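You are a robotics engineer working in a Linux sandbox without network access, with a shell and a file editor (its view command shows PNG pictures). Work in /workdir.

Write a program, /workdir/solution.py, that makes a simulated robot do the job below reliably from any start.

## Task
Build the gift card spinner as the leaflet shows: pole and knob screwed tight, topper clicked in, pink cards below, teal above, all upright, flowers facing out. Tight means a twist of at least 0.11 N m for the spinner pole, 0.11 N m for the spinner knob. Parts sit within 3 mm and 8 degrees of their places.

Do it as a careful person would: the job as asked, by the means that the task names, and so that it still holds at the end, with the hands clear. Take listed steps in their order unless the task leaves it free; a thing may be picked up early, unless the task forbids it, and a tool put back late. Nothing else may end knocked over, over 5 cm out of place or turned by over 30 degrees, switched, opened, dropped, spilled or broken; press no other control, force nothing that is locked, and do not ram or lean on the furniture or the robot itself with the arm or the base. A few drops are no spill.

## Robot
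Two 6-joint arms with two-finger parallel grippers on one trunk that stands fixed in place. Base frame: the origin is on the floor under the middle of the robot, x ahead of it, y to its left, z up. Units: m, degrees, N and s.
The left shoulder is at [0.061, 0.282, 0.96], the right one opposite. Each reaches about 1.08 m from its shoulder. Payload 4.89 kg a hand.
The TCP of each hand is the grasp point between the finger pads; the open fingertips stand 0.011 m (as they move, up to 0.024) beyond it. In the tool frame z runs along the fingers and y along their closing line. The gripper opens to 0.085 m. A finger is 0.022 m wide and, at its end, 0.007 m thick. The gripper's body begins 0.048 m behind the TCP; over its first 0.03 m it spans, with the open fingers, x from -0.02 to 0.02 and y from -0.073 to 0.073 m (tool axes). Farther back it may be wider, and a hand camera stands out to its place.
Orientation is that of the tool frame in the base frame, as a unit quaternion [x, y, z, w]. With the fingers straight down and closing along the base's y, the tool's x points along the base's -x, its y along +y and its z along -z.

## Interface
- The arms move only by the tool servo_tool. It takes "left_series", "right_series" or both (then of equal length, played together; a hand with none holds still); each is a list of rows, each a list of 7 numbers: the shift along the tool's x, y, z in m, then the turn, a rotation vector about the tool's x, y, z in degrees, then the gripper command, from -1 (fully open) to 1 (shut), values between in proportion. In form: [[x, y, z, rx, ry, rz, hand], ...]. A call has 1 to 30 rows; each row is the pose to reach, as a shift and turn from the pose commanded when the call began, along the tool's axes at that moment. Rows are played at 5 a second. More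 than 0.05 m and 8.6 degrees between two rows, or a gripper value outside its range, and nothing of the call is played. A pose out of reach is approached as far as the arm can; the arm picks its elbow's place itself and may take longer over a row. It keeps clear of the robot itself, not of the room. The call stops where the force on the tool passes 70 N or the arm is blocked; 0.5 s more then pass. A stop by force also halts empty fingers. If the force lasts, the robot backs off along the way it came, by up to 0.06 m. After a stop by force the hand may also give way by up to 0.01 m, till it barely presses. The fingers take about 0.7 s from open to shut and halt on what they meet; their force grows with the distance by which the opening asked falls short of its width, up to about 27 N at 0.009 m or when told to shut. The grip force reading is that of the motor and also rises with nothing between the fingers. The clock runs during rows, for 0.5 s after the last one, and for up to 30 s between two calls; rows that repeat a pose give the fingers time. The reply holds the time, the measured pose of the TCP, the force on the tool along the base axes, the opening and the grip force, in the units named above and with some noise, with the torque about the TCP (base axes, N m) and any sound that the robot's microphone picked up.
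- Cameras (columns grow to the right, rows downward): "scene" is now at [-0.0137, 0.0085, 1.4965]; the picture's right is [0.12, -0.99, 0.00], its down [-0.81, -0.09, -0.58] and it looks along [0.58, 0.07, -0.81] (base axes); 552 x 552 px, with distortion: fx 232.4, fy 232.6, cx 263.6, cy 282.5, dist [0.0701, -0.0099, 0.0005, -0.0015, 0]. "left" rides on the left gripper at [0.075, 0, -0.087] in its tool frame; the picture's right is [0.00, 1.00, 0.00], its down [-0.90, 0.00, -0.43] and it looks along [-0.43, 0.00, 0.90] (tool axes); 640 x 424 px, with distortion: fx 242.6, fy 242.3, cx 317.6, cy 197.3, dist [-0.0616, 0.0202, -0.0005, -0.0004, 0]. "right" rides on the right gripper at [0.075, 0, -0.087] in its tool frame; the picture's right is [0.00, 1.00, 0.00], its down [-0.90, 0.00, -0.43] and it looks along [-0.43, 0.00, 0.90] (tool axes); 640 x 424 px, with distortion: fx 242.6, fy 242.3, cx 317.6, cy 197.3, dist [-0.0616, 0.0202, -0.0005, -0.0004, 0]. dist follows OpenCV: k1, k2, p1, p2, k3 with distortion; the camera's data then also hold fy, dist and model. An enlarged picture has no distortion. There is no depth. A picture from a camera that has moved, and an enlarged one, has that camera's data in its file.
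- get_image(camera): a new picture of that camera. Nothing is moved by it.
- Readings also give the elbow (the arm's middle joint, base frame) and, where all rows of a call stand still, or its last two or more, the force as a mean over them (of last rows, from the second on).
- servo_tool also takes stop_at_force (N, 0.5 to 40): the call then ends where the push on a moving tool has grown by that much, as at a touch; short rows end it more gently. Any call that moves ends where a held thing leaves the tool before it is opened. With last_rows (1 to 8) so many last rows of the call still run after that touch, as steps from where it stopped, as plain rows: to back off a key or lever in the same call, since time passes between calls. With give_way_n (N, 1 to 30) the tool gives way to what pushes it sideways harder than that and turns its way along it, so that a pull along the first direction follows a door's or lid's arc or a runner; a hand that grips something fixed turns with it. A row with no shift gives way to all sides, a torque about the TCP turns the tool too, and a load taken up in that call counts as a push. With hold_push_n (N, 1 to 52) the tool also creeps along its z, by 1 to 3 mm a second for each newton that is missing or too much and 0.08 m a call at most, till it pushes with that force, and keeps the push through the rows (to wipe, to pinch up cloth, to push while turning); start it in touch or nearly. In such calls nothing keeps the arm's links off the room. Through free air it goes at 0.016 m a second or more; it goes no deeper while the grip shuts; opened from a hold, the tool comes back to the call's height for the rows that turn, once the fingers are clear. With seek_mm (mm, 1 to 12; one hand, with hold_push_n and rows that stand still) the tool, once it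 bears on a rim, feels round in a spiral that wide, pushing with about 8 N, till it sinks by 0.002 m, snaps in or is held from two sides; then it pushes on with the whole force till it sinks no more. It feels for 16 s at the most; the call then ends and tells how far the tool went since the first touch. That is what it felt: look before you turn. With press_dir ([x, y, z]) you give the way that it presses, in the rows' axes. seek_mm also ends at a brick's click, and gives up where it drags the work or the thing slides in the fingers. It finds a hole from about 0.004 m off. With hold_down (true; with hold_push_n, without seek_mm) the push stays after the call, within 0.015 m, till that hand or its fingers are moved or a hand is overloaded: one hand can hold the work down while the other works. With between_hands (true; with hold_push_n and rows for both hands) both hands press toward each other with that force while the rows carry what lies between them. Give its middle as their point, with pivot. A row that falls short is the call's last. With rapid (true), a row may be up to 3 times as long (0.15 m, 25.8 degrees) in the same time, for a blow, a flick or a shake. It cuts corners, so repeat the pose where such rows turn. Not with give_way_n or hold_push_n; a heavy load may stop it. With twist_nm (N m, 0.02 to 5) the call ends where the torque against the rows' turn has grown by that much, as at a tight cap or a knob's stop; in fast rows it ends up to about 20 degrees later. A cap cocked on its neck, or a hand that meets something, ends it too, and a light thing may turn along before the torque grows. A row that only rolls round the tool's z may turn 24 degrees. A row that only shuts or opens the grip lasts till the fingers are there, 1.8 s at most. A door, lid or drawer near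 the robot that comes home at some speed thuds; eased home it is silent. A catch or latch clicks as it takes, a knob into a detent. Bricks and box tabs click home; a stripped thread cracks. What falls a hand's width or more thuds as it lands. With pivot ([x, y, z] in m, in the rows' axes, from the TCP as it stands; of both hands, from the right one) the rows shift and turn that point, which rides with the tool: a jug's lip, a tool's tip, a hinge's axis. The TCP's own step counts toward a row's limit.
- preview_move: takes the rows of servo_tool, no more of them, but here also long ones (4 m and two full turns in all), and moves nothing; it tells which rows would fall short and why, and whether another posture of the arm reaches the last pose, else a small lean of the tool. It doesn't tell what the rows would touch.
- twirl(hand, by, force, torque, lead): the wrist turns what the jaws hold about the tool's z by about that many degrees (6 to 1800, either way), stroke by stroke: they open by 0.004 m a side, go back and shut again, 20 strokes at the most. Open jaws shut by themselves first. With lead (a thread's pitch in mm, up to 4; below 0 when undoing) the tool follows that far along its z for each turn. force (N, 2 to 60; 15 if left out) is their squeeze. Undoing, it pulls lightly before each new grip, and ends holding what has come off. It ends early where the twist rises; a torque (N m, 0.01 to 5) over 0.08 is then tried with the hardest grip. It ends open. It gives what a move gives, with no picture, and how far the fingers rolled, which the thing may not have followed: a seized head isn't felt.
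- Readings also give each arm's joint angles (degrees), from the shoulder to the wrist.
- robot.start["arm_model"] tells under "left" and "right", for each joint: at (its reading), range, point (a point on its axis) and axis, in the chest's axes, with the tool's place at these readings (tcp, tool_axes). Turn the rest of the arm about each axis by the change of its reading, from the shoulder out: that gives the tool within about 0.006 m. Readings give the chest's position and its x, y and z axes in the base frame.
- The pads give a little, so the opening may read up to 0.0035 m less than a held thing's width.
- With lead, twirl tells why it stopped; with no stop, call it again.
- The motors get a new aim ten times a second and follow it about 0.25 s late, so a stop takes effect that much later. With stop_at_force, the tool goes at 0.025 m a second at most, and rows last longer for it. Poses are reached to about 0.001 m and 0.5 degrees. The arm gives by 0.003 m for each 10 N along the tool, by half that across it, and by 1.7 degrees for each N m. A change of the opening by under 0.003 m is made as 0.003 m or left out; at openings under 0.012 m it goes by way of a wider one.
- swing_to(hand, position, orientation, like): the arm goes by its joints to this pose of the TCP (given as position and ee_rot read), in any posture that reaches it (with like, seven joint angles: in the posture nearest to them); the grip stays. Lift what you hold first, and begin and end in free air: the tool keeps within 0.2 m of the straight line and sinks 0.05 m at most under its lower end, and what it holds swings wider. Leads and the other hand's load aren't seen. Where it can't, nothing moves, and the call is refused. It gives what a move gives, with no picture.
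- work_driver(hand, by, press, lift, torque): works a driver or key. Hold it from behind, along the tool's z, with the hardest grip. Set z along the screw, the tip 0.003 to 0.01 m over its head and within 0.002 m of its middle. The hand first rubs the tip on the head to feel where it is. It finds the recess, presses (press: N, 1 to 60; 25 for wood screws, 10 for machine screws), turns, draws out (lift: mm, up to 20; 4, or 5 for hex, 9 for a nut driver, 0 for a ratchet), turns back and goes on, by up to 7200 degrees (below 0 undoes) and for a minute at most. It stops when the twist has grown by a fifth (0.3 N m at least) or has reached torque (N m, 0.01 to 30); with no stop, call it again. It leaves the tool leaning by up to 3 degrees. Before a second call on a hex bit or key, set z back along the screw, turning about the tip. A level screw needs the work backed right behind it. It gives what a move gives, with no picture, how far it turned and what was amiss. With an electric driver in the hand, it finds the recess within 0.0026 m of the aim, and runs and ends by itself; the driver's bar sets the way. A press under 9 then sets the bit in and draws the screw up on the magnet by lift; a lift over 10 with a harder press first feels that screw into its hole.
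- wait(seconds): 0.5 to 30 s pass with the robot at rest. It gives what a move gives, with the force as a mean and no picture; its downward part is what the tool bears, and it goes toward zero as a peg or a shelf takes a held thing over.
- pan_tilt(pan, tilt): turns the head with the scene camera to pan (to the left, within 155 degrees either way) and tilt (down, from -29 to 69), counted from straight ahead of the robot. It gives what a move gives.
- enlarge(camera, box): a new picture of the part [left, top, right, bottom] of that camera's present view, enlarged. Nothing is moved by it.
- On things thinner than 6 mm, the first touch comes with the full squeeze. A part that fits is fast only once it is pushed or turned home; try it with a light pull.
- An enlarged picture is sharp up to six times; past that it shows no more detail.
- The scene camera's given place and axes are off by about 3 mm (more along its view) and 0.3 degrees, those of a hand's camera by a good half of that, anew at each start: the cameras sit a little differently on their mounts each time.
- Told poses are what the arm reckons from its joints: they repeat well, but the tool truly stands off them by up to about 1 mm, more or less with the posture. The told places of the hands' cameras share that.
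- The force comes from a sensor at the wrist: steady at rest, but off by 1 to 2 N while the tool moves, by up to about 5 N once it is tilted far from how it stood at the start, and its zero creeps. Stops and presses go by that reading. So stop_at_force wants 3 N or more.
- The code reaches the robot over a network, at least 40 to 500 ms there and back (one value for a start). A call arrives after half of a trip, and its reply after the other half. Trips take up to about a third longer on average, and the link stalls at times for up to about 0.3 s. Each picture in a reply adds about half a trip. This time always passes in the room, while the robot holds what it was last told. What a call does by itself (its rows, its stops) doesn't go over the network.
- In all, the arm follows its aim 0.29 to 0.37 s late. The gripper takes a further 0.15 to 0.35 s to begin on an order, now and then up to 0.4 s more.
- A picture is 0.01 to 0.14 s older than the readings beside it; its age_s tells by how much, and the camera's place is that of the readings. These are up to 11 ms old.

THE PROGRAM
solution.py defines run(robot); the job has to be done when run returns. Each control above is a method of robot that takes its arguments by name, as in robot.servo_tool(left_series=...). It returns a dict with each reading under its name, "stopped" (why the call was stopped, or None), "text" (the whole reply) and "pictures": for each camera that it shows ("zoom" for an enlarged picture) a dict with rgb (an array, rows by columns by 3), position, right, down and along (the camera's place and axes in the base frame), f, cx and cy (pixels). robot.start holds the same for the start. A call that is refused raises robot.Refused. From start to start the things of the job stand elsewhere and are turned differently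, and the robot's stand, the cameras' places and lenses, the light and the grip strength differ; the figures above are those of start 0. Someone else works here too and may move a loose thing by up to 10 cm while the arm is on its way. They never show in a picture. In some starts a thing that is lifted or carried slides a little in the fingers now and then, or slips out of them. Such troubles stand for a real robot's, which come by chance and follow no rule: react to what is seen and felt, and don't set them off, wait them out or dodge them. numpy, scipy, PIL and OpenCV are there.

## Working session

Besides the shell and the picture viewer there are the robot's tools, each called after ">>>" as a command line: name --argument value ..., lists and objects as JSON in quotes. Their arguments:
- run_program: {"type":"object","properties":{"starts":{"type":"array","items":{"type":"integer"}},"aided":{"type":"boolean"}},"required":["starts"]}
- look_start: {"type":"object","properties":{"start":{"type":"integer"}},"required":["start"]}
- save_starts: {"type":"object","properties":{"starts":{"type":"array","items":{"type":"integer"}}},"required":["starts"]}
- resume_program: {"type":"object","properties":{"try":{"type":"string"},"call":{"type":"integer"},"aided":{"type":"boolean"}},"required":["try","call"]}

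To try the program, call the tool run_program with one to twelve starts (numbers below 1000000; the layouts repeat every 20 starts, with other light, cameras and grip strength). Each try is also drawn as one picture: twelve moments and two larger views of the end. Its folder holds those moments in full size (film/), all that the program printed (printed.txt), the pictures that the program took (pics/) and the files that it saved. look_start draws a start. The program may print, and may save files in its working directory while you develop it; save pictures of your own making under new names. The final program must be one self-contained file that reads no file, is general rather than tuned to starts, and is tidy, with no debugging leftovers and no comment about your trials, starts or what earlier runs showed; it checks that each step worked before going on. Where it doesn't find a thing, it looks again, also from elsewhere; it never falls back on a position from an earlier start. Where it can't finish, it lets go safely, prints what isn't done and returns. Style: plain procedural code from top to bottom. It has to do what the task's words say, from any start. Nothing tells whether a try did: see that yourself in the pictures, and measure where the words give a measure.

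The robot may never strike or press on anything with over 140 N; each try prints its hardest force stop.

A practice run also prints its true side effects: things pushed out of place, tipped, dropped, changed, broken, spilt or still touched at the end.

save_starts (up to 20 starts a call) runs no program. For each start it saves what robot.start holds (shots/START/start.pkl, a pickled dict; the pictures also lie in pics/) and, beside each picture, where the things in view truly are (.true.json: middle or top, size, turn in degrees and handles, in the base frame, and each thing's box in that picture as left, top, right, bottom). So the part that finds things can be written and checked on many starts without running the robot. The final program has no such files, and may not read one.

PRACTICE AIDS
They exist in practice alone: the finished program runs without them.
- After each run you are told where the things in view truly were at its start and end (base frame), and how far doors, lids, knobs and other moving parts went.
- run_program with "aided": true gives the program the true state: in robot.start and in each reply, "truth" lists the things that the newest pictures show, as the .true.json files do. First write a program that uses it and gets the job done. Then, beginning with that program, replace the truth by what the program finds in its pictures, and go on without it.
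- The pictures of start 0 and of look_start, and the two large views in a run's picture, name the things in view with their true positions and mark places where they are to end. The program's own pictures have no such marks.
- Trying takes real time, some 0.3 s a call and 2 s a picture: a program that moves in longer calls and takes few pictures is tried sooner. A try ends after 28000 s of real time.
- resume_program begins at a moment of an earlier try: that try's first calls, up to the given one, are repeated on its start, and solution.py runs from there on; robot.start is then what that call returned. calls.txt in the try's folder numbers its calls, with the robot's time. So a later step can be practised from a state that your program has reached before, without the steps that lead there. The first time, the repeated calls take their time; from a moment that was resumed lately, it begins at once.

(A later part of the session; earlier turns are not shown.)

```bash
cd /workdir && cat src/a_head.py src/b_models.py src/c_aview.py src/c_fit.py
```

```text
"""Builds the gift card spinner: ring, carousel, pole, pink cards, carousel, knob, teal cards, topper.

Every part is a small 3-D model whose edges are fitted to the hand cameras' pictures, on the table,
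in the fingers and on the spinner. Moves are checked against the arms' reach and against all things
seen. Lengths are in m, angles in degrees, poses are 4 x 4 matrices in the base frame.
"""
import functools
import itertools

import cv2
import numpy as np
from scipy import ndimage
from scipy.spatial import ConvexHull, cKDTree
from scipy.spatial.transform import Rotation
from scipy.special import expit

TABLE = 0.74
HANDS = {"left": 1, "right": -1}
X, Y, Z = np.eye(3)
WIDE = 0.085

# What the program knows: the robot, its last reading, the things and obstacles seen, and each hand's state.
STATE = {}


class Trouble(Exception):
    """A step did not work; the text says what was seen or felt."""


# ---------------------------------------------------------------- poses

def turn(axis, angle):
    return cv2.Rodrigues(np.radians(angle) * np.asarray(axis, float))[0]


def frame(position=(0, 0, 0), axes=np.eye(3)):
    pose = np.eye(4)
    pose[:3, :3], pose[:3, 3] = axes, position
    return pose


def apply(pose, points):
    return np.asarray(points) @ pose[:3, :3].T + pose[:3, 3]


def inverse(pose):
    return frame(-pose[:3, :3].T @ pose[:3, 3], pose[:3, :3].T)


def wrap(angle, period=360):
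    return (angle + period / 2) % period - period / 2


def heading(direction):
    return np.degrees(np.arctan2(direction[1], direction[0]))


def apart(a, b):
    return np.hypot(a[0] - b[0], a[1] - b[1])


def tool_pose(position, yaw=0, pitch=0):
    """The jaws close level; with pitch above 0 the fingers lean away from the camera's side."""
    return frame(position, turn(Z, yaw) @ turn(Y, 180 - pitch))


def tool_angles(pose):
    yaw = wrap(heading(pose[:3, 1]) - 90)
    return yaw, np.degrees(np.arctan2(pose[:3, 2] @ turn(Z, yaw) @ X, -pose[2, 2]))


# ---------------------------------------------------------------- models of the things

# The materials, and how much a step in brightness counts at their outlines beside a step in colour.
COLOURS = {"grey": 0.6, "white": 0.5, "black": 0.6, "pink": 0.3, "teal": 0.3, "brown": 0.12, "pale": 1.0}


def edge_samples(start, end, face_a, face_b, sharp, colour):
    """Points along an edge, with its direction, the normals of its two faces and the length that each stands for."""
    length = np.linalg.norm(end - start)
    count = max(1, round(length / 0.0025))
    return [[*(start + (end - start) * share), *(end - start) / length, *face_a, *face_b, sharp, length / count,
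             list(COLOURS).index(colour)] for share in (np.arange(count) + 0.5) / count]


def line(face, corners):
    """A line that shows on a face, such as the rim of a hole."""
    return [sample for start, end in itertools.pairwise(np.array(corners))
            for sample in edge_samples(start, end, face, face, True, "grey")]


def hoop(radius, height, face=Z):
    return line(face, circle(radius, height)[np.arange(-1, 24)])


def convex(colour, corners):
    hull = ConvexHull(corners)
    normals, samples = hull.equations[:, :3], []
    for i, (triangle, neighbours) in enumerate(zip(hull.simplices, hull.neighbors)):
        for k, j in enumerate(neighbours):
            if j > i and normals[i] @ normals[j] < 0.9999:
                start, end = hull.points[np.delete(triangle, k)]
                samples += edge_samples(start, end, normals[i], normals[j], normals[i] @ normals[j] < 0.5, colour)
    return {"planes": np.unique(hull.equations.round(7), axis=0), "corners": hull.points[hull.vertices],
            "samples": samples, "colour": colour}


def circle(radius, height, count=24):
    angles = np.linspace(0, 2 * np.pi, count, endpoint=False)
    radius *= 3 / (2 + np.cos(angles[1] / 2))
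    return np.c_[radius * np.cos(angles), radius * np.sin(angles), np.full(count, height)]


def rod(colour, radius, low, high, bevel_low=0.0, bevel_high=0.0):
    rings = {(radius - bevel_low, low), (radius, low + bevel_low), (radius, high - bevel_high),
             (radius - bevel_high, high)}
    return convex(colour, np.vstack([circle(*ring, 64 if radius > 0.05 else 24) for ring in sorted(rings)]))


def slab(colour, depth, width, low, high, pose=np.eye(4), flare=0.0):
    return convex(colour, apply(pose, [(i * (depth + more) / 2, j * (width + more) / 2, z) for i in (-1, 1)
                                       for j in (-1, 1) for z, more in ((low, 0), (high, flare))]))


def model(pieces, period=360, lines=(), probe_step=0.007):
    """The period is the turn about its z after which the thing has the same shape; 0 if it is round.
    Its edges serve to fit it to pictures; its probes and planes serve to measure gaps."""
    samples = np.vstack([piece["samples"] for piece in pieces] + list(lines))
    points, solids = samples[:, :3], [piece["planes"] for piece in pieces]
    probes = np.vstack([points[np.unique(np.floor(points / probe_step), axis=0, return_index=True)[1]]]
                       + [piece["corners"][::1 + len(piece["corners"]) // 24] for piece in pieces])
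    low, high = points.min(0), points.max(0)
    return {"points": points, "along": samples[:, 3:6], "face_a": samples[:, 6:9], "face_b": samples[:, 9:12],
            "sharp": samples[:, 12] > 0, "length": samples[:, 13], "colour": samples[:, 14].astype(int),
            "pieces": pieces, "solids": solids, "planes": np.vstack(solids), "probes": probes,
            "starts": np.cumsum([0] + [len(planes) for planes in solids[:-1]]), "period": period,
            "middle": (low + high) / 2, "radius": np.linalg.norm(points - (low + high) / 2, axis=1).max()}


def joined(shapes, poses):
    """The edges and solids of several shapes, each at its pose, as one shape."""
    pairs = list(zip(shapes, poses))
    whole = {key: np.concatenate([shape[key] for shape in shapes]) for key in ("sharp", "length", "colour")}
    for key in ("along", "face_a", "face_b"):
        whole[key] = np.vstack([shape[key] @ pose[:3, :3].T for shape, pose in pairs])
    whole["points"] = np.vstack([apply(pose, shape["points"]) for shape, pose in pairs])
    whole["solids"] = [planes @ inverse(pose) for shape, pose in pairs for planes in shape["solids"]]
    return {**whole, "middle": apply(poses[0], shapes[0]["middle"])}


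def distances(shape, pose, points):
    """How far the points are outside a shape, at least; below 0 inside."""
    heights = apply(inverse(pose), points) @ shape["planes"][:, :3].T + shape["planes"][:, 3]
    return np.maximum.reduceat(heights, shape["starts"], axis=1).min(1)


def gap(shape_a, pose_a, shape_b, pose_b):
    rough = (np.linalg.norm(apply(pose_a, shape_a["middle"]) - apply(pose_b, shape_b["middle"]))
             - shape_a["radius"] - shape_b["radius"])
    if rough > 0.03:
        return rough
    return min(distances(shape_a, pose_a, apply(pose_b, shape_b["probes"])).min(),
               distances(shape_b, pose_b, apply(pose_a, shape_a["probes"])).min())


POCKETS = [frame(axes=turn(Z, 90 * i)) @ frame([0.0517, 0, 0]) for i in range(4)]
MODELS = {
    "foot": model([rod("brown", 0.0735, 0.005, 0.016, 0, 0.002), rod("grey", 0.005, 0.016, 0.0625),
                   rod("grey", 0.004, 0.0625, 0.075, 0, 0.0014)], 0, [hoop(0.0027, 0.075)]),
    "carousel": model([rod("black", 0.012, 0, 0.034), slab("black", 0.0138, 0.091, 0, 0.004),
                       slab("black", 0.091, 0.0138, 0, 0.004)]
                      + [slab("black", 0.0124, 0.063, 0, 0.0253, pocket, 0.0013) for pocket in POCKETS], 90,
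                      [hoop(0.00525, 0.033), hoop(0.00625, 0.034)]),
    "pink": model([slab("pink", 0.0057, 0.0557, 0, 0.076)], 180),
    "teal": model([slab("teal", 0.0057, 0.0557, 0, 0.076)], 180),
    "topper": model([slab("white", 0.0066, 0.0555, 0.02, 0.055), rod("pale", 0.007, 0.0145, 0.02),
                     rod("pale", 0.0028, 0.001, 0.0145, 0.002)], 180),
    "ring": model([rod("white", 0.015, 0, 0.012, 0.0006, 0.0006)], 0,
                  [hoop(0.00525, 0.011), hoop(0.00625, 0.012), hoop(0.0147, 0.0117)]),
    "pole": model([rod("pale", 0.0124, 0, 0.08), rod("grey", 0.005, 0.08, 0.1145),
                   rod("grey", 0.004, 0.1145, 0.127, 0, 0.0014)], 0, [hoop(0.0027, 0.127)]),
    "block": model([slab("brown", 0.044, 0.044, 0, 0.022)], 90),
    "knob": model([rod("brown", 0.0138, 0, 0.036, 0.0006, 0.0006)], 0),
}
SLOT = model([slab("pale", 0.046, 0.08, -0.008, 0), slab("pale", 0.014, 0.065, 0, 0.016)])
CARDS = ("pink", "teal")
COUNTS = {"foot": 1, "carousel": 2, "pink": 4, "teal": 4, "topper": 1, "ring": 1, "pole": 1, "block": 1, "knob": 1}

# The ways in which a thing can rest: its turn about its y, the height of its origin over the table, the turn about
# the vertical after which it looks the same, and the colour and height of the section by which it is searched for.
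STANCES = {
    "foot": [(0, 0, 0, "brown", 0.012)],
    "carousel": [(0, 0, 90, "black", 0.02)],
    "pink": [(0, 0.008, 180, "pink", 0.06), (90, 0.003, 180, "pink", 0.003)],
    "teal": [(0, 0.008, 180, "teal", 0.06), (90, 0.003, 180, "teal", 0.003)],
    "topper": [(96, 0.0085, 360, "white", 0.005)],
    "ring": [(0, 0, 0, "white", 0.008), (90, 0.015, 180, "white", 0.015)],
    "pole": [(0, 0, 0, "pale", 0.04), (90, 0.0125, 360, "grey", 0.0125)],
    "block": [(0, 0, 90, "brown", 0.015)],
    "knob": [(90, 0.014, 180, "brown", 0.014), (0, 0, 0, "brown", 0.02)],
}


# The edges of the wide open finger pads that the hand's camera sees, in the tool frame.
PAD_LINES = [(X, [(11, 43.55, -26), (11, 43.55, 7), (11, 48.55, 7), (11, 48.55, -26)]),
             (X, [(11, 52.1, -27), (11, 52.1, -6)]), (-Y, [(-7, 42.5, 11.4), (6, 42.5, 11.4)]),
             (-Y, [(10.4, 42.5, 6), (10.4, 42.5, -25.9), (-11.35, 42.5, -25.9), (-11.35, 42.5, 7)])]
PADS = model([slab("black", 0.04, 0.076, -0.085, -0.048) | {"samples": np.zeros((0, 15))}],
             lines=[line(face * mirror, np.array(corners) * mirror / 1000)
                    for face, corners in PAD_LINES for mirror in ([1, 1, 1], [1, -1, 1])])


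def finger_tip(opening):
    """How far the fingertips stand beyond the TCP."""
    return np.sqrt(0.05715 ** 2 - (opening / 2 - 0.005) ** 2) - 0.0328


@functools.cache
def hand_model(millimetres):
    """The gripper at an opening, in the tool frame. The last two pieces, neck and camera, are never in view."""
    inner, tip = millimetres / 2000, finger_tip(millimetres / 1000)
    pad = [(inner, tip - 0.04), (inner + 0.018, tip - 0.04), (inner + 0.0075, tip), (inner, tip)]
    links = [(0.004, -0.08), (0.06, -0.08), (max(0.062, inner + 0.031), -0.055), (inner + 0.022, tip - 0.034),
             (inner + 0.007, tip - 0.034)]
    palm = [(x * half, y * 0.038, z) for half, z in ((0.02, -0.085), (0.02, -0.06), (0.004, -0.048))
            for x in (-1, 1) for y in (-1, 1)]
    pieces = [convex("black", [(x, side * y, z) for y, z in section for x in (-half, half)])
              for section, half in ((pad, 0.011), (links, 0.02)) for side in (1, -1)] + [convex("black", palm)]
    camera = frame([0.075, 0, -0.087], turn(Y, -25.6))
    return model(pieces + [rod("black", 0.04, -0.22, -0.078), slab("black", 0.048, 0.048, -0.03, 0.003, camera)],
                 probe_step=0.05)


# ---------------------------------------------------------------- pictures

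def colour_maps(image):
    """How much each pixel looks like each material. The image is divided by the table's colour."""
    logs = np.log(cv2.GaussianBlur(image, (0, 0), 0.8) + 0.03)
    light, red, blue = logs.mean(2), logs[..., 0] - logs[..., 1], logs[..., 2] - logs[..., 1]
    grey = expit((blue - 0.15) / 0.03) * expit((red + 0.45) / 0.04) * expit((-0.02 - red) / 0.03)
    return {"grey": grey, "white": grey * expit((light - 0.25) / 0.08), "black": grey * expit(-(light + 0.1) / 0.1),
            "pink": expit((red - 0.08) / 0.03) * expit((blue - 0.3) / 0.04), "teal": expit((-0.5 - red) / 0.05),
            "brown": expit((red - 0.06) / 0.02) * expit((0.22 - blue) / 0.03),
            "pale": expit((0.1 - np.abs(red)) / 0.03) * expit((0.18 - np.abs(blue + 0.03)) / 0.03)}


def make_view(picture, tool, mount, hand_solids, table_colour):
    rgb, camera = picture["rgb"].astype(np.float32), tool @ mount
    view = {"f": picture["f"], "centre": np.array([picture["cx"], picture["cy"]]), "pose": camera,
            "into": inverse(camera), "tool": tool, "hand": (hand_solids, tool)}
    columns, rows = np.meshgrid(np.arange(0, rgb.shape[1] + 4, 4), np.arange(0, rgb.shape[0] + 4, 4))
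    rays = np.c_[(np.c_[columns.ravel(), rows.ravel()] - view["centre"]) / view["f"], np.ones(rows.size)]
    covered = hidden(apply(view["pose"], rays), view["pose"][:3, 3], *view["hand"]).reshape(rows.shape)
    view["past fingers"] = np.float32(~ndimage.binary_dilation(covered))
    if table_colour is None:
        table_colour = np.median(rgb[rgb[..., 0] > 1.25 * rgb[..., 2]], axis=0)
    view.update(table_colour=table_colour, image=rgb / table_colour)
    view["colours"] = colour_maps(view["image"])
    return view


# ---------------------------------------------------------------- fitting models to pictures

def project(view, points):
    local = apply(view["into"], points)
    return local[..., :2] * (view["f"] / np.maximum(local[..., 2:], 0.01)) + view["centre"]


def lookup(image, pixels):
    """The image's values at pixels, given as rows by columns by (u, v)."""
    return cv2.remap(image, pixels.astype(np.float32), None, cv2.INTER_LINEAR, borderMode=cv2.BORDER_REPLICATE)


def in_picture(view, pixels, border=3):
    return np.all((pixels > border) & (pixels < np.array(view["image"].shape[1::-1]) - 1 - border), axis=-1)


def hidden(points, eye, solids, pose=np.eye(4), behind=False):
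    """Which points have one of the solids before them (or, with behind, anywhere on their line of sight)."""
    back = inverse(pose)
    eye = apply(back, eye)
    rays = apply(back, points) - eye
    result = np.zeros(len(rays), bool)
    limit = 9 if behind else 1 - 0.0015 / np.linalg.norm(rays, axis=1)
    for planes in solids:
        rates = planes[:, :3] @ rays.T + 1e-12
        shares = -(planes @ [*eye, 1] + 0.0001)[:, None] / rates
        enter = np.where(rates < 0, shares, 0).max(0)
        result |= (enter < np.where(rates > 0, shares, 9).min(0)) & (enter < limit)
    return result


def outline(shape, pose, view, others=()):
    """The model's edges that the view can show: points, directions, outward normals, lengths, on the rim or not."""
    eye = apply(inverse(pose), view["pose"][:3, 3])
    sight = eye - shape["points"]
    sight /= np.linalg.norm(sight, axis=1)[:, None]
    facing_a, facing_b = np.sum(shape["face_a"] * sight, 1), np.sum(shape["face_b"] * sight, 1)
    contour = (facing_a > 0) != (facing_b > 0)
    keep = np.flatnonzero(contour | shape["sharp"] & (facing_a > 0.1) & (facing_b > 0.1))
    keep = keep[~hidden(shape["points"][keep], eye, shape["solids"])]
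    points = apply(pose, shape["points"][keep])
    seen = in_picture(view, project(view, points))
    for solids, place in (view["hand"], *others):
        if seen.any():
            seen[seen] = ~hidden(points[seen], view["pose"][:3, 3], solids, place)
    keep, points = keep[seen], points[seen]
    out = np.cross(shape["along"][keep], sight[keep])
    foreshortening = np.linalg.norm(out, axis=1) + 1e-9
    out *= (np.sign(np.sum(out * (shape["face_a"] + shape["face_b"])[keep], 1) + 1e-9) / foreshortening)[:, None]
    rim = contour[keep] & ~hidden(shape["points"][keep] + 0.0015 * out, eye, shape["solids"], behind=True)
    return {"points": points, "along": shape["along"][keep] @ pose[:3, :3].T, "out": out @ pose[:3, :3].T,
            "length": shape["length"][keep] * foreshortening, "rim": rim, "colour": shape["colour"][keep]}


def edge_profiles(edges, view, offsets):
    """How much the picture looks like each edge, at each offset along the edge's normal."""
    across = edges["points"][:, None] + offsets[:, None] * edges["out"][:, None]
    pixels = [project(view, across + slide * edges["along"][:, None] * edges["length"][:, None, None])
              for slide in (0, -0.4, -0.2, 0.2, 0.4)]
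    colours = sum(lookup(view["image"], p) for p in pixels) / len(pixels)
    light = colours.mean(2)
    light_weight = np.where(edges["rim"], np.array(list(COLOURS.values()))[edges["colour"]], 1)
    colours -= ((1 - light_weight[:, None]) * light)[..., None]
    pixel = np.linalg.norm(edges["points"].mean(0) - view["pose"][:3, 3]) / view["f"]
    step = offsets[1] - offsets[0]
    width = max(1.2 * pixel, 0.0003, 0.8 * step) / step
    slope = np.linalg.norm(ndimage.gaussian_filter1d(colours, width, axis=1, order=1), axis=2) * width
    level = 0.25 + ndimage.gaussian_filter1d(light, 3 * width, axis=1)
    strength = slope / (slope + level * (0.01 + 0.02 * light_weight[:, None]))
    strength *= (slope / (ndimage.maximum_filter1d(slope, 2 * int(2 * width) + 1, axis=1) + 1e-6)) ** 3
    likeness = sum(lookup(view["colours"][colour], pixels[0]) * (edges["colour"] == i)[:, None]
                   for i, colour in enumerate(COLOURS) if i in edges["colour"])
    gap = int(max(2.5 * pixel, 0.001) / step + 1)
    inside, outside = (ndimage.shift(likeness, (0, way * gap), order=0, mode="nearest") for way in (1, -1))
    return strength * np.where(edges["rim"][:, None], 0.3 + 0.7 * inside * (1 - 0.5 * outside), 0.6)


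def moved(pose, middle, motion):
    """The pose after a shift (motion[:3]) and a turn about the middle (motion[3:], in radians)."""
    axes = cv2.Rodrigues(np.array(motion[3:]))[0]
    return frame(middle + motion[:3] - axes @ middle, axes) @ pose


def shift(direction, span):
    return np.r_[span * np.asarray(direction), 0, 0, 0]


def twist(axis, span):
    return np.r_[0, 0, 0, np.radians(span) * np.asarray(axis)]


def solve_edges(profiles, offsets, rates, weights, amounts, widths):
    """The amounts of motion that bring the edges onto the nearest peaks in their profiles."""
    before, level, after = profiles[:, :-2], profiles[:, 1:-1], profiles[:, 2:]
    rows, columns = np.nonzero((level > before) & (level >= after) & (level > 0.05))
    before, level, after = before[rows, columns], level[rows, columns], after[rows, columns]
    peaks = offsets[columns + 1] + (offsets[1] - offsets[0]) * (after - before) / (4 * level - 2 * (before + after))
    for width in widths:
        misses = peaks - rates[rows] @ amounts
        near = level ** 2 * np.exp(-0.5 * (misses / width) ** 2)
        trust = weights[rows] * near ** 2 / (np.bincount(rows, near)[rows] + 1e-9)
        pulls = rates[rows].T * trust
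        amounts = amounts + np.linalg.solve(pulls @ rates[rows] + 1e-10 * np.eye(len(amounts)), pulls @ misses)
    return amounts


def fit(shape, pose, views, freedoms, others=(), rounds=3):
    """Moves the model within the freedoms (shifts and twists) onto the pictures. Gives its pose and a mark, 0 to 1."""
    freedoms, span = np.array(freedoms), 1.0
    for _ in range(rounds):
        middle = apply(pose, shape["middle"])
        parts = [(view, outline(shape, pose, view, others)) for view in views]
        parts = [(view, edges) for view, edges in parts if len(edges["points"]) > 5]
        if not parts:
            return pose, 0.0
        rates = np.vstack([np.c_[edges["out"], np.cross(edges["points"] - middle, edges["out"])] @ freedoms.T
                           for _, edges in parts])
        weights = np.concatenate([edges["length"] for _, edges in parts])
        weights /= weights.sum()
        reach = span * np.linalg.norm(rates, axis=1).max() + 0.002
        offsets = np.linspace(-reach, reach, 81)
        step = offsets[1] - offsets[0]
        profiles = np.vstack([edge_profiles(edges, view, offsets) for view, edges in parts])
        ticks = np.linspace(-span, span, {1: 41, 2: 31, 3: 13, 4: 7}.get(len(freedoms), 5))
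        trials = np.stack(np.meshgrid(*[ticks] * len(freedoms)), -1).reshape(-1, len(freedoms))
        blur = max(0.3 * (ticks[1] - ticks[0]) * np.linalg.norm(rates, axis=1).mean(), step)
        columns = np.clip(np.rint(trials @ rates.T / step + 40), 0, 80).astype(int)
        marks = ndimage.gaussian_filter1d(profiles, blur / step, axis=1)[np.arange(len(rates)), columns] @ weights
        best = trials[np.argmax(marks * (1 - 0.03 * np.sum((trials / span) ** 2, 1)))]
        widths = np.geomspace(2 * blur, max(step, 0.0003), 10)
        best = solve_edges(profiles, offsets, rates, weights, best, widths)
        pose, span = moved(pose, middle, best @ freedoms), span / 3
    columns = np.clip(np.rint(rates @ best / step + 40), 0, 80).astype(int)
    profiles = ndimage.maximum_filter1d(profiles, 2 * int(0.0004 / step) + 1, axis=1)
    return pose, float(profiles[np.arange(len(rates)), columns] @ weights)
```

```bash
cd /workdir && cat src/d_search.py src/d_track.py src/e_reach.py
```

```text
# ---------------------------------------------------------------- searching pictures for things

CELL = 0.003
SIGN_MIDDLE = 0.038 * Z
GRID = np.stack(np.meshgrid(np.arange(0.36, 1.25, CELL), np.arange(-0.75, 0.75, CELL), indexing="ij"), -1)


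def colour_chart(views, colour, height):
    """For each cell of the grid, at a height over the table: how much its views show the colour, and how many do."""
    points = np.dstack([GRID, np.full(GRID.shape[:2], TABLE + height)])
    total, count = np.zeros((2, *GRID.shape[:2]), np.float32)
    for view in views:
        pixels = project(view, points)
        seen = in_picture(view, pixels) & (lookup(view["past fingers"], pixels / 4) > 0.99)
        total += seen * lookup(view["colours"][colour], pixels)
        count += seen
    return total / np.maximum(count, 1), count


def pillar_chart(views):
    """For each cell of the grid: how much the views show upright edges on both sides of a pole that stands there."""
    total, count = np.zeros((2, *GRID.shape[:2]), np.float32)
    for view in views:
        light = cv2.GaussianBlur(view["image"].mean(2), (0, 0), 1.2)
        slope = np.dstack(np.gradient(light)[::-1]) / (light[..., None] + 0.2)
        rays = np.dstack(np.indices(light.shape)[::-1]) - project(view, view["pose"][:3, 3] - Z)
        rays /= np.linalg.norm(rays, axis=2, keepdims=True) + 1e-9
        across, along = np.abs(rays[..., 0] * slope[..., 1] - rays[..., 1] * slope[..., 0]), np.sum(rays * slope, 2)
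        edges = cv2.dilate(np.float32(across / (across + 3 * np.abs(along) + 0.015)), np.ones((3, 3)))
        sideways = (GRID - view["pose"][:2, 3]) @ turn(Z, 90)[:2, :2]
        sideways /= np.linalg.norm(sideways, axis=2, keepdims=True) + 1e-9
        sides, seen = np.zeros((2, *GRID.shape[:2])), True
        for side, height in itertools.product((0, 1), np.linspace(0.012, 0.076, 5)):
            points = np.dstack([GRID + (side - 0.5) * 0.025 * sideways, np.full(GRID.shape[:2], TABLE + height)])
            pixels = project(view, points)
            seen &= in_picture(view, pixels) & (lookup(view["past fingers"], pixels / 4) > 0.99)
            sides[side] += lookup(edges, pixels) / 5
        total += seen * np.sqrt(sides[0] * sides[1]) * lookup(view["colours"]["pale"], project(
            view, np.dstack([GRID, np.full(GRID.shape[:2], TABLE + 0.05)])))
        count += seen
    return total / (count + 0.5)


def resting(kind, stance, place, yaw):
    """The pose of a thing that rests on the table with its middle over the place."""
    axes = turn(Z, yaw) @ turn(Y, stance[0])
    return frame([*(place[:2] - (axes @ MODELS[kind]["middle"])[:2]), TABLE + stance[1]], axes)


def middle_of(kind, pose):
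    return apply(pose, MODELS[kind]["middle"])


def template(kind, stance, yaw):
    """The thing's section less the band round it, each with the weight 1."""
    cells = int(MODELS[kind]["radius"] / CELL) + 6
    ticks = CELL * np.arange(-cells, cells + 1)
    points = np.array([(x, y, TABLE + stance[4]) for x in ticks for y in ticks])
    points = apply(inverse(resting(kind, stance, np.zeros(2), yaw)), points)
    inside = np.any([(points @ piece["planes"][:, :3].T + piece["planes"][:, 3]).max(1) < 0.0005
                     for piece in MODELS[kind]["pieces"] if piece["colour"] == stance[3]], axis=0)
    steps = ndimage.distance_transform_edt(~inside.reshape(len(ticks), -1))
    band = (steps > 2) & (steps <= 5)
    return np.float32((steps == 0) / inside.sum() - band / band.sum())


def candidates(kind, stance, views, allowed, most):
    """The poses at which the pictures' colours are most like the thing's section."""
    yaws = np.arange(0, stance[2] or 1, 10)
    if stance[3] == "pale":
        scores = pillar_chart(views)[None]
    else:
        chart, count = colour_chart(views, *stance[3:])
        scores = np.array([cv2.filter2D(chart, -1, template(kind, stance, yaw)) for yaw in yaws]) * (count > 0)
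    best = scores.max(0) * allowed
    peaks = np.argwhere((best == ndimage.maximum_filter(best, 9)) & (best > 0.12))
    peaks = sorted(map(tuple, peaks), key=lambda cell: -best[cell])[:most]
    return [resting(kind, stance, GRID[cell], yaws[scores[:, cell[0], cell[1]].argmax()]) for cell in peaks]


def spins(kind, pose):
    """Whether the thing, in this pose, looks the same however it is turned about the vertical."""
    return MODELS[kind]["period"] == 0 and abs(pose[2, 2]) > 0.9


def level_freedoms(kind, pose, reach, swing):
    return [shift(X, reach), shift(Y, reach)] + ([] if spins(kind, pose) else [twist(Z, swing)])


def occluders(things, slots, place):
    """The solids of those things and holders' slots that stand near enough to hide the place."""
    bodies = [(MODELS[thing["kind"]], thing["pose"]) for thing in things] + [(SLOT, slot) for slot in slots]
    return [(shape["solids"], pose) for shape, pose in bodies if apart(pose[:3, 3], place) < 0.16]


def overlap(kind, pose, thing, slack):
    """Whether a thing at this pose would share room with another."""
    return (gap(MODELS[kind], pose, MODELS[thing["kind"]], thing["pose"]) < -slack
            or np.linalg.norm(middle_of(kind, pose) - middle_of(thing["kind"], thing["pose"])) < 0.015)


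def solidity(kind, pose, views):
    """1 less the share of a card's place in which the pictures show bare table."""
    corners, shares = MODELS[kind]["pieces"][0]["corners"], [0.0]
    points = np.array([(a + b) / 2 for a, b in itertools.combinations(corners, 2)])
    points = apply(pose, 0.8 * points + 0.2 * points.mean(0))
    points = points[points[:, 2] > min(TABLE + 0.04, points[:, 2].mean())]
    for view in views:
        pixels = project(view, points)
        shares.append(np.mean(lookup(view["colours"]["pale"], pixels[None])[0] * in_picture(view, pixels)))
    return 1 - max(shares)


def nearest_views(views, place):
    showing = [view for view in views if in_picture(view, project(view, place), 10)
               and not hidden(place[None], view["pose"][:3, 3], *view["hand"])[0]]
    return sorted(showing, key=lambda view: apart(view["pose"][:3, 3], place))[:3]


def search(kind, views, known, allowed):
    """The matches of a kind of thing on the table, other than the things known; the best first."""
    matches = []
    for stance in STANCES[kind]:
        for pose in candidates(kind, stance, views, allowed, 2 * COUNTS[kind] + 4):
            if any(overlap(kind, pose, thing, 0.006) for thing in known):
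                continue
            middle = middle_of(kind, pose)
            near = nearest_views(views, middle)
            for start in [pose] + [moved(pose, apply(pose, SIGN_MIDDLE), twist(Z, 180))] * (kind == "topper"):
                others = occluders(known, [start] * (kind in CARDS and stance[0] == 0), middle)
                pose, mark = fit(MODELS[kind], start, near, level_freedoms(kind, start, 0.008, 12), others)
                mark *= (solidity(kind, pose, near) if kind in CARDS else 1) * (1 if stance is STANCES[kind][0] else 0.9)
                matches.append({"kind": kind, "pose": pose, "mark": mark, "state": "loose"})
    found = []
    for match in sorted(matches, key=lambda match: -match["mark"]):
        if not any(overlap(kind, match["pose"], thing, 0.002) for thing in known + found):
            found.append(match)
    return found


def find_boards(views):
    """Large light things, such as the leaflet on its easel, as solids that lean away from the robot."""
    light = colour_chart(views, "grey", 0)[0] - colour_chart(views, "black", 0)[0]
    patches, count = ndimage.label(ndimage.binary_opening(light > 0.4, iterations=3))
    boards = []
    for i in range(count):
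        points = GRID[patches == i + 1]
        if len(points) * CELL ** 2 > 0.005:
            rim = cv2.approxPolyDP(cv2.convexHull(np.float32(points)), 0.005, True)[:, 0]
            corners = [(x + lean, y, z) for x, y in rim for lean, z in ((0, TABLE), (0.05, TABLE + 0.28))]
            boards.append((model([convex("white", corners)], probe_step=0.02), np.eye(4)))
    return boards


# ---------------------------------------------------------------- keeping track of things

# The marks above which a thing counts as found in a survey, and as seen in a close picture.
FOUND, SEEN = 0.22, 0.3


def among(thing, things):
    return any(thing is other for other in things)


def things_that_are(state, *kinds):
    """The things that are "loose", "held" or "built" in, of these kinds or of any."""
    return [thing for thing in STATE["things"] if thing["state"] == state and thing["kind"] in (kinds or COUNTS)]


def spinner_parts():
    """What is built, from the foot up."""
    return sorted(things_that_are("built"), key=lambda thing: thing["pose"][2, 3])


def measure(things, views, freedoms, least=SEEN):
    """Fits the things, as one body, to the pictures, and moves them so if the mark is over the least. Gives the mark."""
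    pose = things[0]["pose"]
    shape = joined([MODELS[thing["kind"]] for thing in things], [inverse(pose) @ thing["pose"] for thing in things])
    others = occluders([thing for thing in STATE["things"] if not among(thing, things)], STATE["slots"], pose[:3, 3])
    found, mark = fit(shape, pose, views, freedoms, others, rounds=4)
    if mark > least:
        for thing in things:
            thing["pose"] = found @ inverse(pose) @ thing["pose"]
    return mark


def seam_strengths(pose, view):
    """How plainly the knob shows its seam where it is to be, 20 mm from the threaded end, and 20 mm from the other."""
    facing = heading(apply(inverse(pose), view["pose"][:3, 3]))
    heights = np.linspace(0.012, 0.024, 81)
    points = [[turn(Z, facing + angle) @ [0.0138, 0, height] for height in heights] for angle in range(-50, 51, 2)]
    light = lookup(view["image"], project(view, apply(pose, points))).mean(2)
    line = np.abs(ndimage.uniform_filter1d(light - ndimage.median_filter(light, (1, 13)), 7, axis=0)).mean(0)
    return [line[np.abs(heights - height) < 0.0013].max() for height in (0.02, 0.016)]


def flower_on(pose, view):
    """The share of the card's nearer face that the flower takes up, and the height of the flower's middle."""
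    side = np.sign(apply(inverse(pose), view["pose"][:3, 3])[0])
    heights = np.linspace(0.02, 0.064, 30)
    points = [[(0.003 * side, y, z) for z in heights] for y in np.linspace(-0.018, 0.018, 25)]
    logs = np.log(lookup(view["image"], project(view, apply(pose, points))) + 0.03)
    hue = logs[..., 0] - logs[..., 1]
    petals = np.abs(hue - np.median(hue[[0, -1]])) > 0.25
    return side, petals.mean(), petals.sum(0) @ heights / max(petals.sum(), 1)


def put_right_way_round(thing, view):
    """Checks in a close picture which end or face of the thing is which. Tells whether it had been mistaken."""
    kind, pose = thing["kind"], thing["pose"]
    if kind == "knob":
        here, there = seam_strengths(pose, view)
        other_way = pose @ frame(0.036 * Z, turn(Y, 180)) if there > here else None
    elif kind in CARDS:
        side, share, _ = flower_on(pose, view)
        other_way = pose @ frame(axes=turn(Z, 180)) if (share > 0.28) != (side > 0) else None
    elif kind == "topper":
        fits = [fit(MODELS[kind], start, [view], level_freedoms(kind, pose, 0.008, 8))
                for start in (pose, moved(pose, apply(pose, SIGN_MIDDLE), twist(Z, 180)))]
        other_way = fits[1][0] if fits[1][1] > fits[0][1] else None
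    else:
        other_way = None
    if other_way is not None:
        thing["pose"] = other_way
    return other_way is not None


# ---------------------------------------------------------------- reach and clearance

MOST_STRETCH, MOST_ROLL, ROOM = 0.811, 171, 0.02


def arm_base(hand):
    return np.array([0.06, 0.42 * HANDS[hand], 0.96])


def arm_shape(hand, tool):
    """For a pose of the tool: points along the forearm and wrist, the arm's stretch, and the wrist's roll."""
    side, wrist = HANDS[hand], tool[:3, 3] - 0.242 * tool[:3, 2]
    swing = np.degrees(np.arcsin(0.131 / max(apart(wrist, arm_base(hand)), 0.14)))
    across = turn(Z, heading(wrist - arm_base(hand)) + side * swing) @ Y
    link = np.cross(tool[:3, 2], across)
    link /= np.linalg.norm(link)
    shoulder, knuckle = arm_base(hand) - 0.131 * side * across, wrist - 0.1 * link
    stretch = np.linalg.norm(knuckle - shoulder)
    chord, share = (knuckle - shoulder) / stretch, (0.425 ** 2 - 0.392 ** 2 + stretch ** 2) / (2 * stretch)
    elbow = shoulder + share * chord + np.sqrt(max(0.425 ** 2 - share ** 2, 0)) * np.cross(chord, across)
    offset = 0.124 * side * across
    points = np.vstack([np.linspace(elbow, knuckle, 9) + offset, knuckle + offset / 2, knuckle, wrist])
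    return points, stretch, np.degrees(np.arctan2(link @ tool[:3, 1], -link @ tool[:3, 0]))


def reaches(hand, tool, spare=0.0):
    _, stretch, roll = arm_shape(hand, tool)
    return 0.2 < stretch < MOST_STRETCH - spare and abs(roll) < MOST_ROLL - 600 * spare


def within_reach(hand, tool, spare=0.005):
    """The pose, drawn toward the arm's base as far as it has to be."""
    tool = tool.copy()
    for _ in range(60):
        if arm_shape(hand, tool)[1] > MOST_STRETCH - spare:
            tool[:3, 3] -= turn(Z, heading(tool[:3, 3] - arm_base(hand))) @ (0.005 * X)
    return tool


def obstacles(but=()):
    return (STATE["boards"] + [(SLOT, slot) for slot in STATE["slots"]]
            + [(MODELS[thing["kind"]], thing["pose"]) for thing in STATE["things"]
               if thing["state"] != "held" and not among(thing, but)])


def clearance(hand, tool, opening, around, load=None):
    """The least gap between the obstacles and the arm, the hand and its load (a shape and its pose in the tool)."""
    arm = arm_shape(hand, tool)[0]
    bodies = [(hand_model(round(opening * 1000)), tool)] + ([(load[0], tool @ load[1])] if load else [])
    gaps = [arm[:, 2].min() - 0.058 - TABLE]
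    for shape, pose in around:
        gaps += [gap(*body, shape, pose) for body in bodies]
        if np.linalg.norm(arm - apply(pose, shape["middle"]), axis=1).min() < shape["radius"] + 0.09:
            gaps.append(distances(shape, pose, arm).min() - 0.052)
    return min(gaps)


def height_over_table(shape, pose):
    return apply(pose, shape["probes"])[:, 2].min() - TABLE


def between(hand, start, end, step=0.045, swing=8.0):
    """Poses from one to another that set out and arrive gently; the wrist turns the way that its range allows."""
    yaws = [tool_angles(pose)[0] for pose in (start, end)]
    roll = arm_shape(hand, start)[2] - arm_shape(hand, end)[2]
    yaw = roll + wrap(yaws[1] - yaws[0] - roll)
    rest = Rotation.from_matrix(start[:3, :3].T @ turn(Z, -yaw) @ end[:3, :3]).as_rotvec()
    way = end[:3, 3] - start[:3, 3]
    rows = max(np.linalg.norm(way) / step, (abs(yaw) + np.degrees(np.linalg.norm(rest))) / swing)
    count = int(1.3 * rows) + 1
    shares = np.arange(1, count + 1) / count
    shares -= 0.29 * np.sin(2 * np.pi * shares) / (2 * np.pi)
    return [frame(start[:3, 3] + share * way, turn(Z, share * yaw) @ start[:3, :3] @ cv2.Rodrigues(share * rest)[0])
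            for share in shares]


def route(hand, start, goal, opening, load):
    """Poses that lead to the goal: straight if there is room, else up, across as low as there is room, and down.
    On the way across the fingers point straight down if they have to."""
    around, shape = obstacles(), hand_model(round(opening * 1000))

    def free(stops, margin, floor=0.04):
        return all(arm_shape(hand, pose)[1] < MOST_STRETCH + 0.003
                   and clearance(hand, pose, opening, around, load) > margin
                   and min(height_over_table(shape, pose), height_over_table(load[0], pose @ load[1]) if load else 1)
                   > floor for leg in itertools.pairwise(stops) for pose in between(hand, *leg, 0.02, 10))

    if free([start, goal], ROOM):
        return between(hand, start, goal)
    margins = [min(most, 0.6 * clearance(hand, pose, opening, around, load) - 0.002)
               for pose, most in ((start, 0.001), (goal, ROOM))]
    for height in np.arange(max(start[2, 3], goal[2, 3]), 1.25, 0.015):
        up, down = (within_reach(hand, frame([*pose[:2, 3], height], pose[:3, :3]), 0.002) for pose in (start, goal))
        upright = [within_reach(hand, tool_pose(pose[:3, 3], tool_angles(pose)[0]), 0.002) for pose in (up, down)]
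        for across in ([up, down], [up, *upright, down]):
            if free(across, ROOM) and free([start, up], margins[0], -1) and free([down, goal], margins[1], -1):
                return (between(hand, start, up, 0.03) + [up]
                        + [pose for leg in itertools.pairwise(across) for pose in between(hand, *leg)]
                        + [down] + between(hand, down, goal, 0.025))
    raise Trouble(f"the {hand} hand finds no free way")
```

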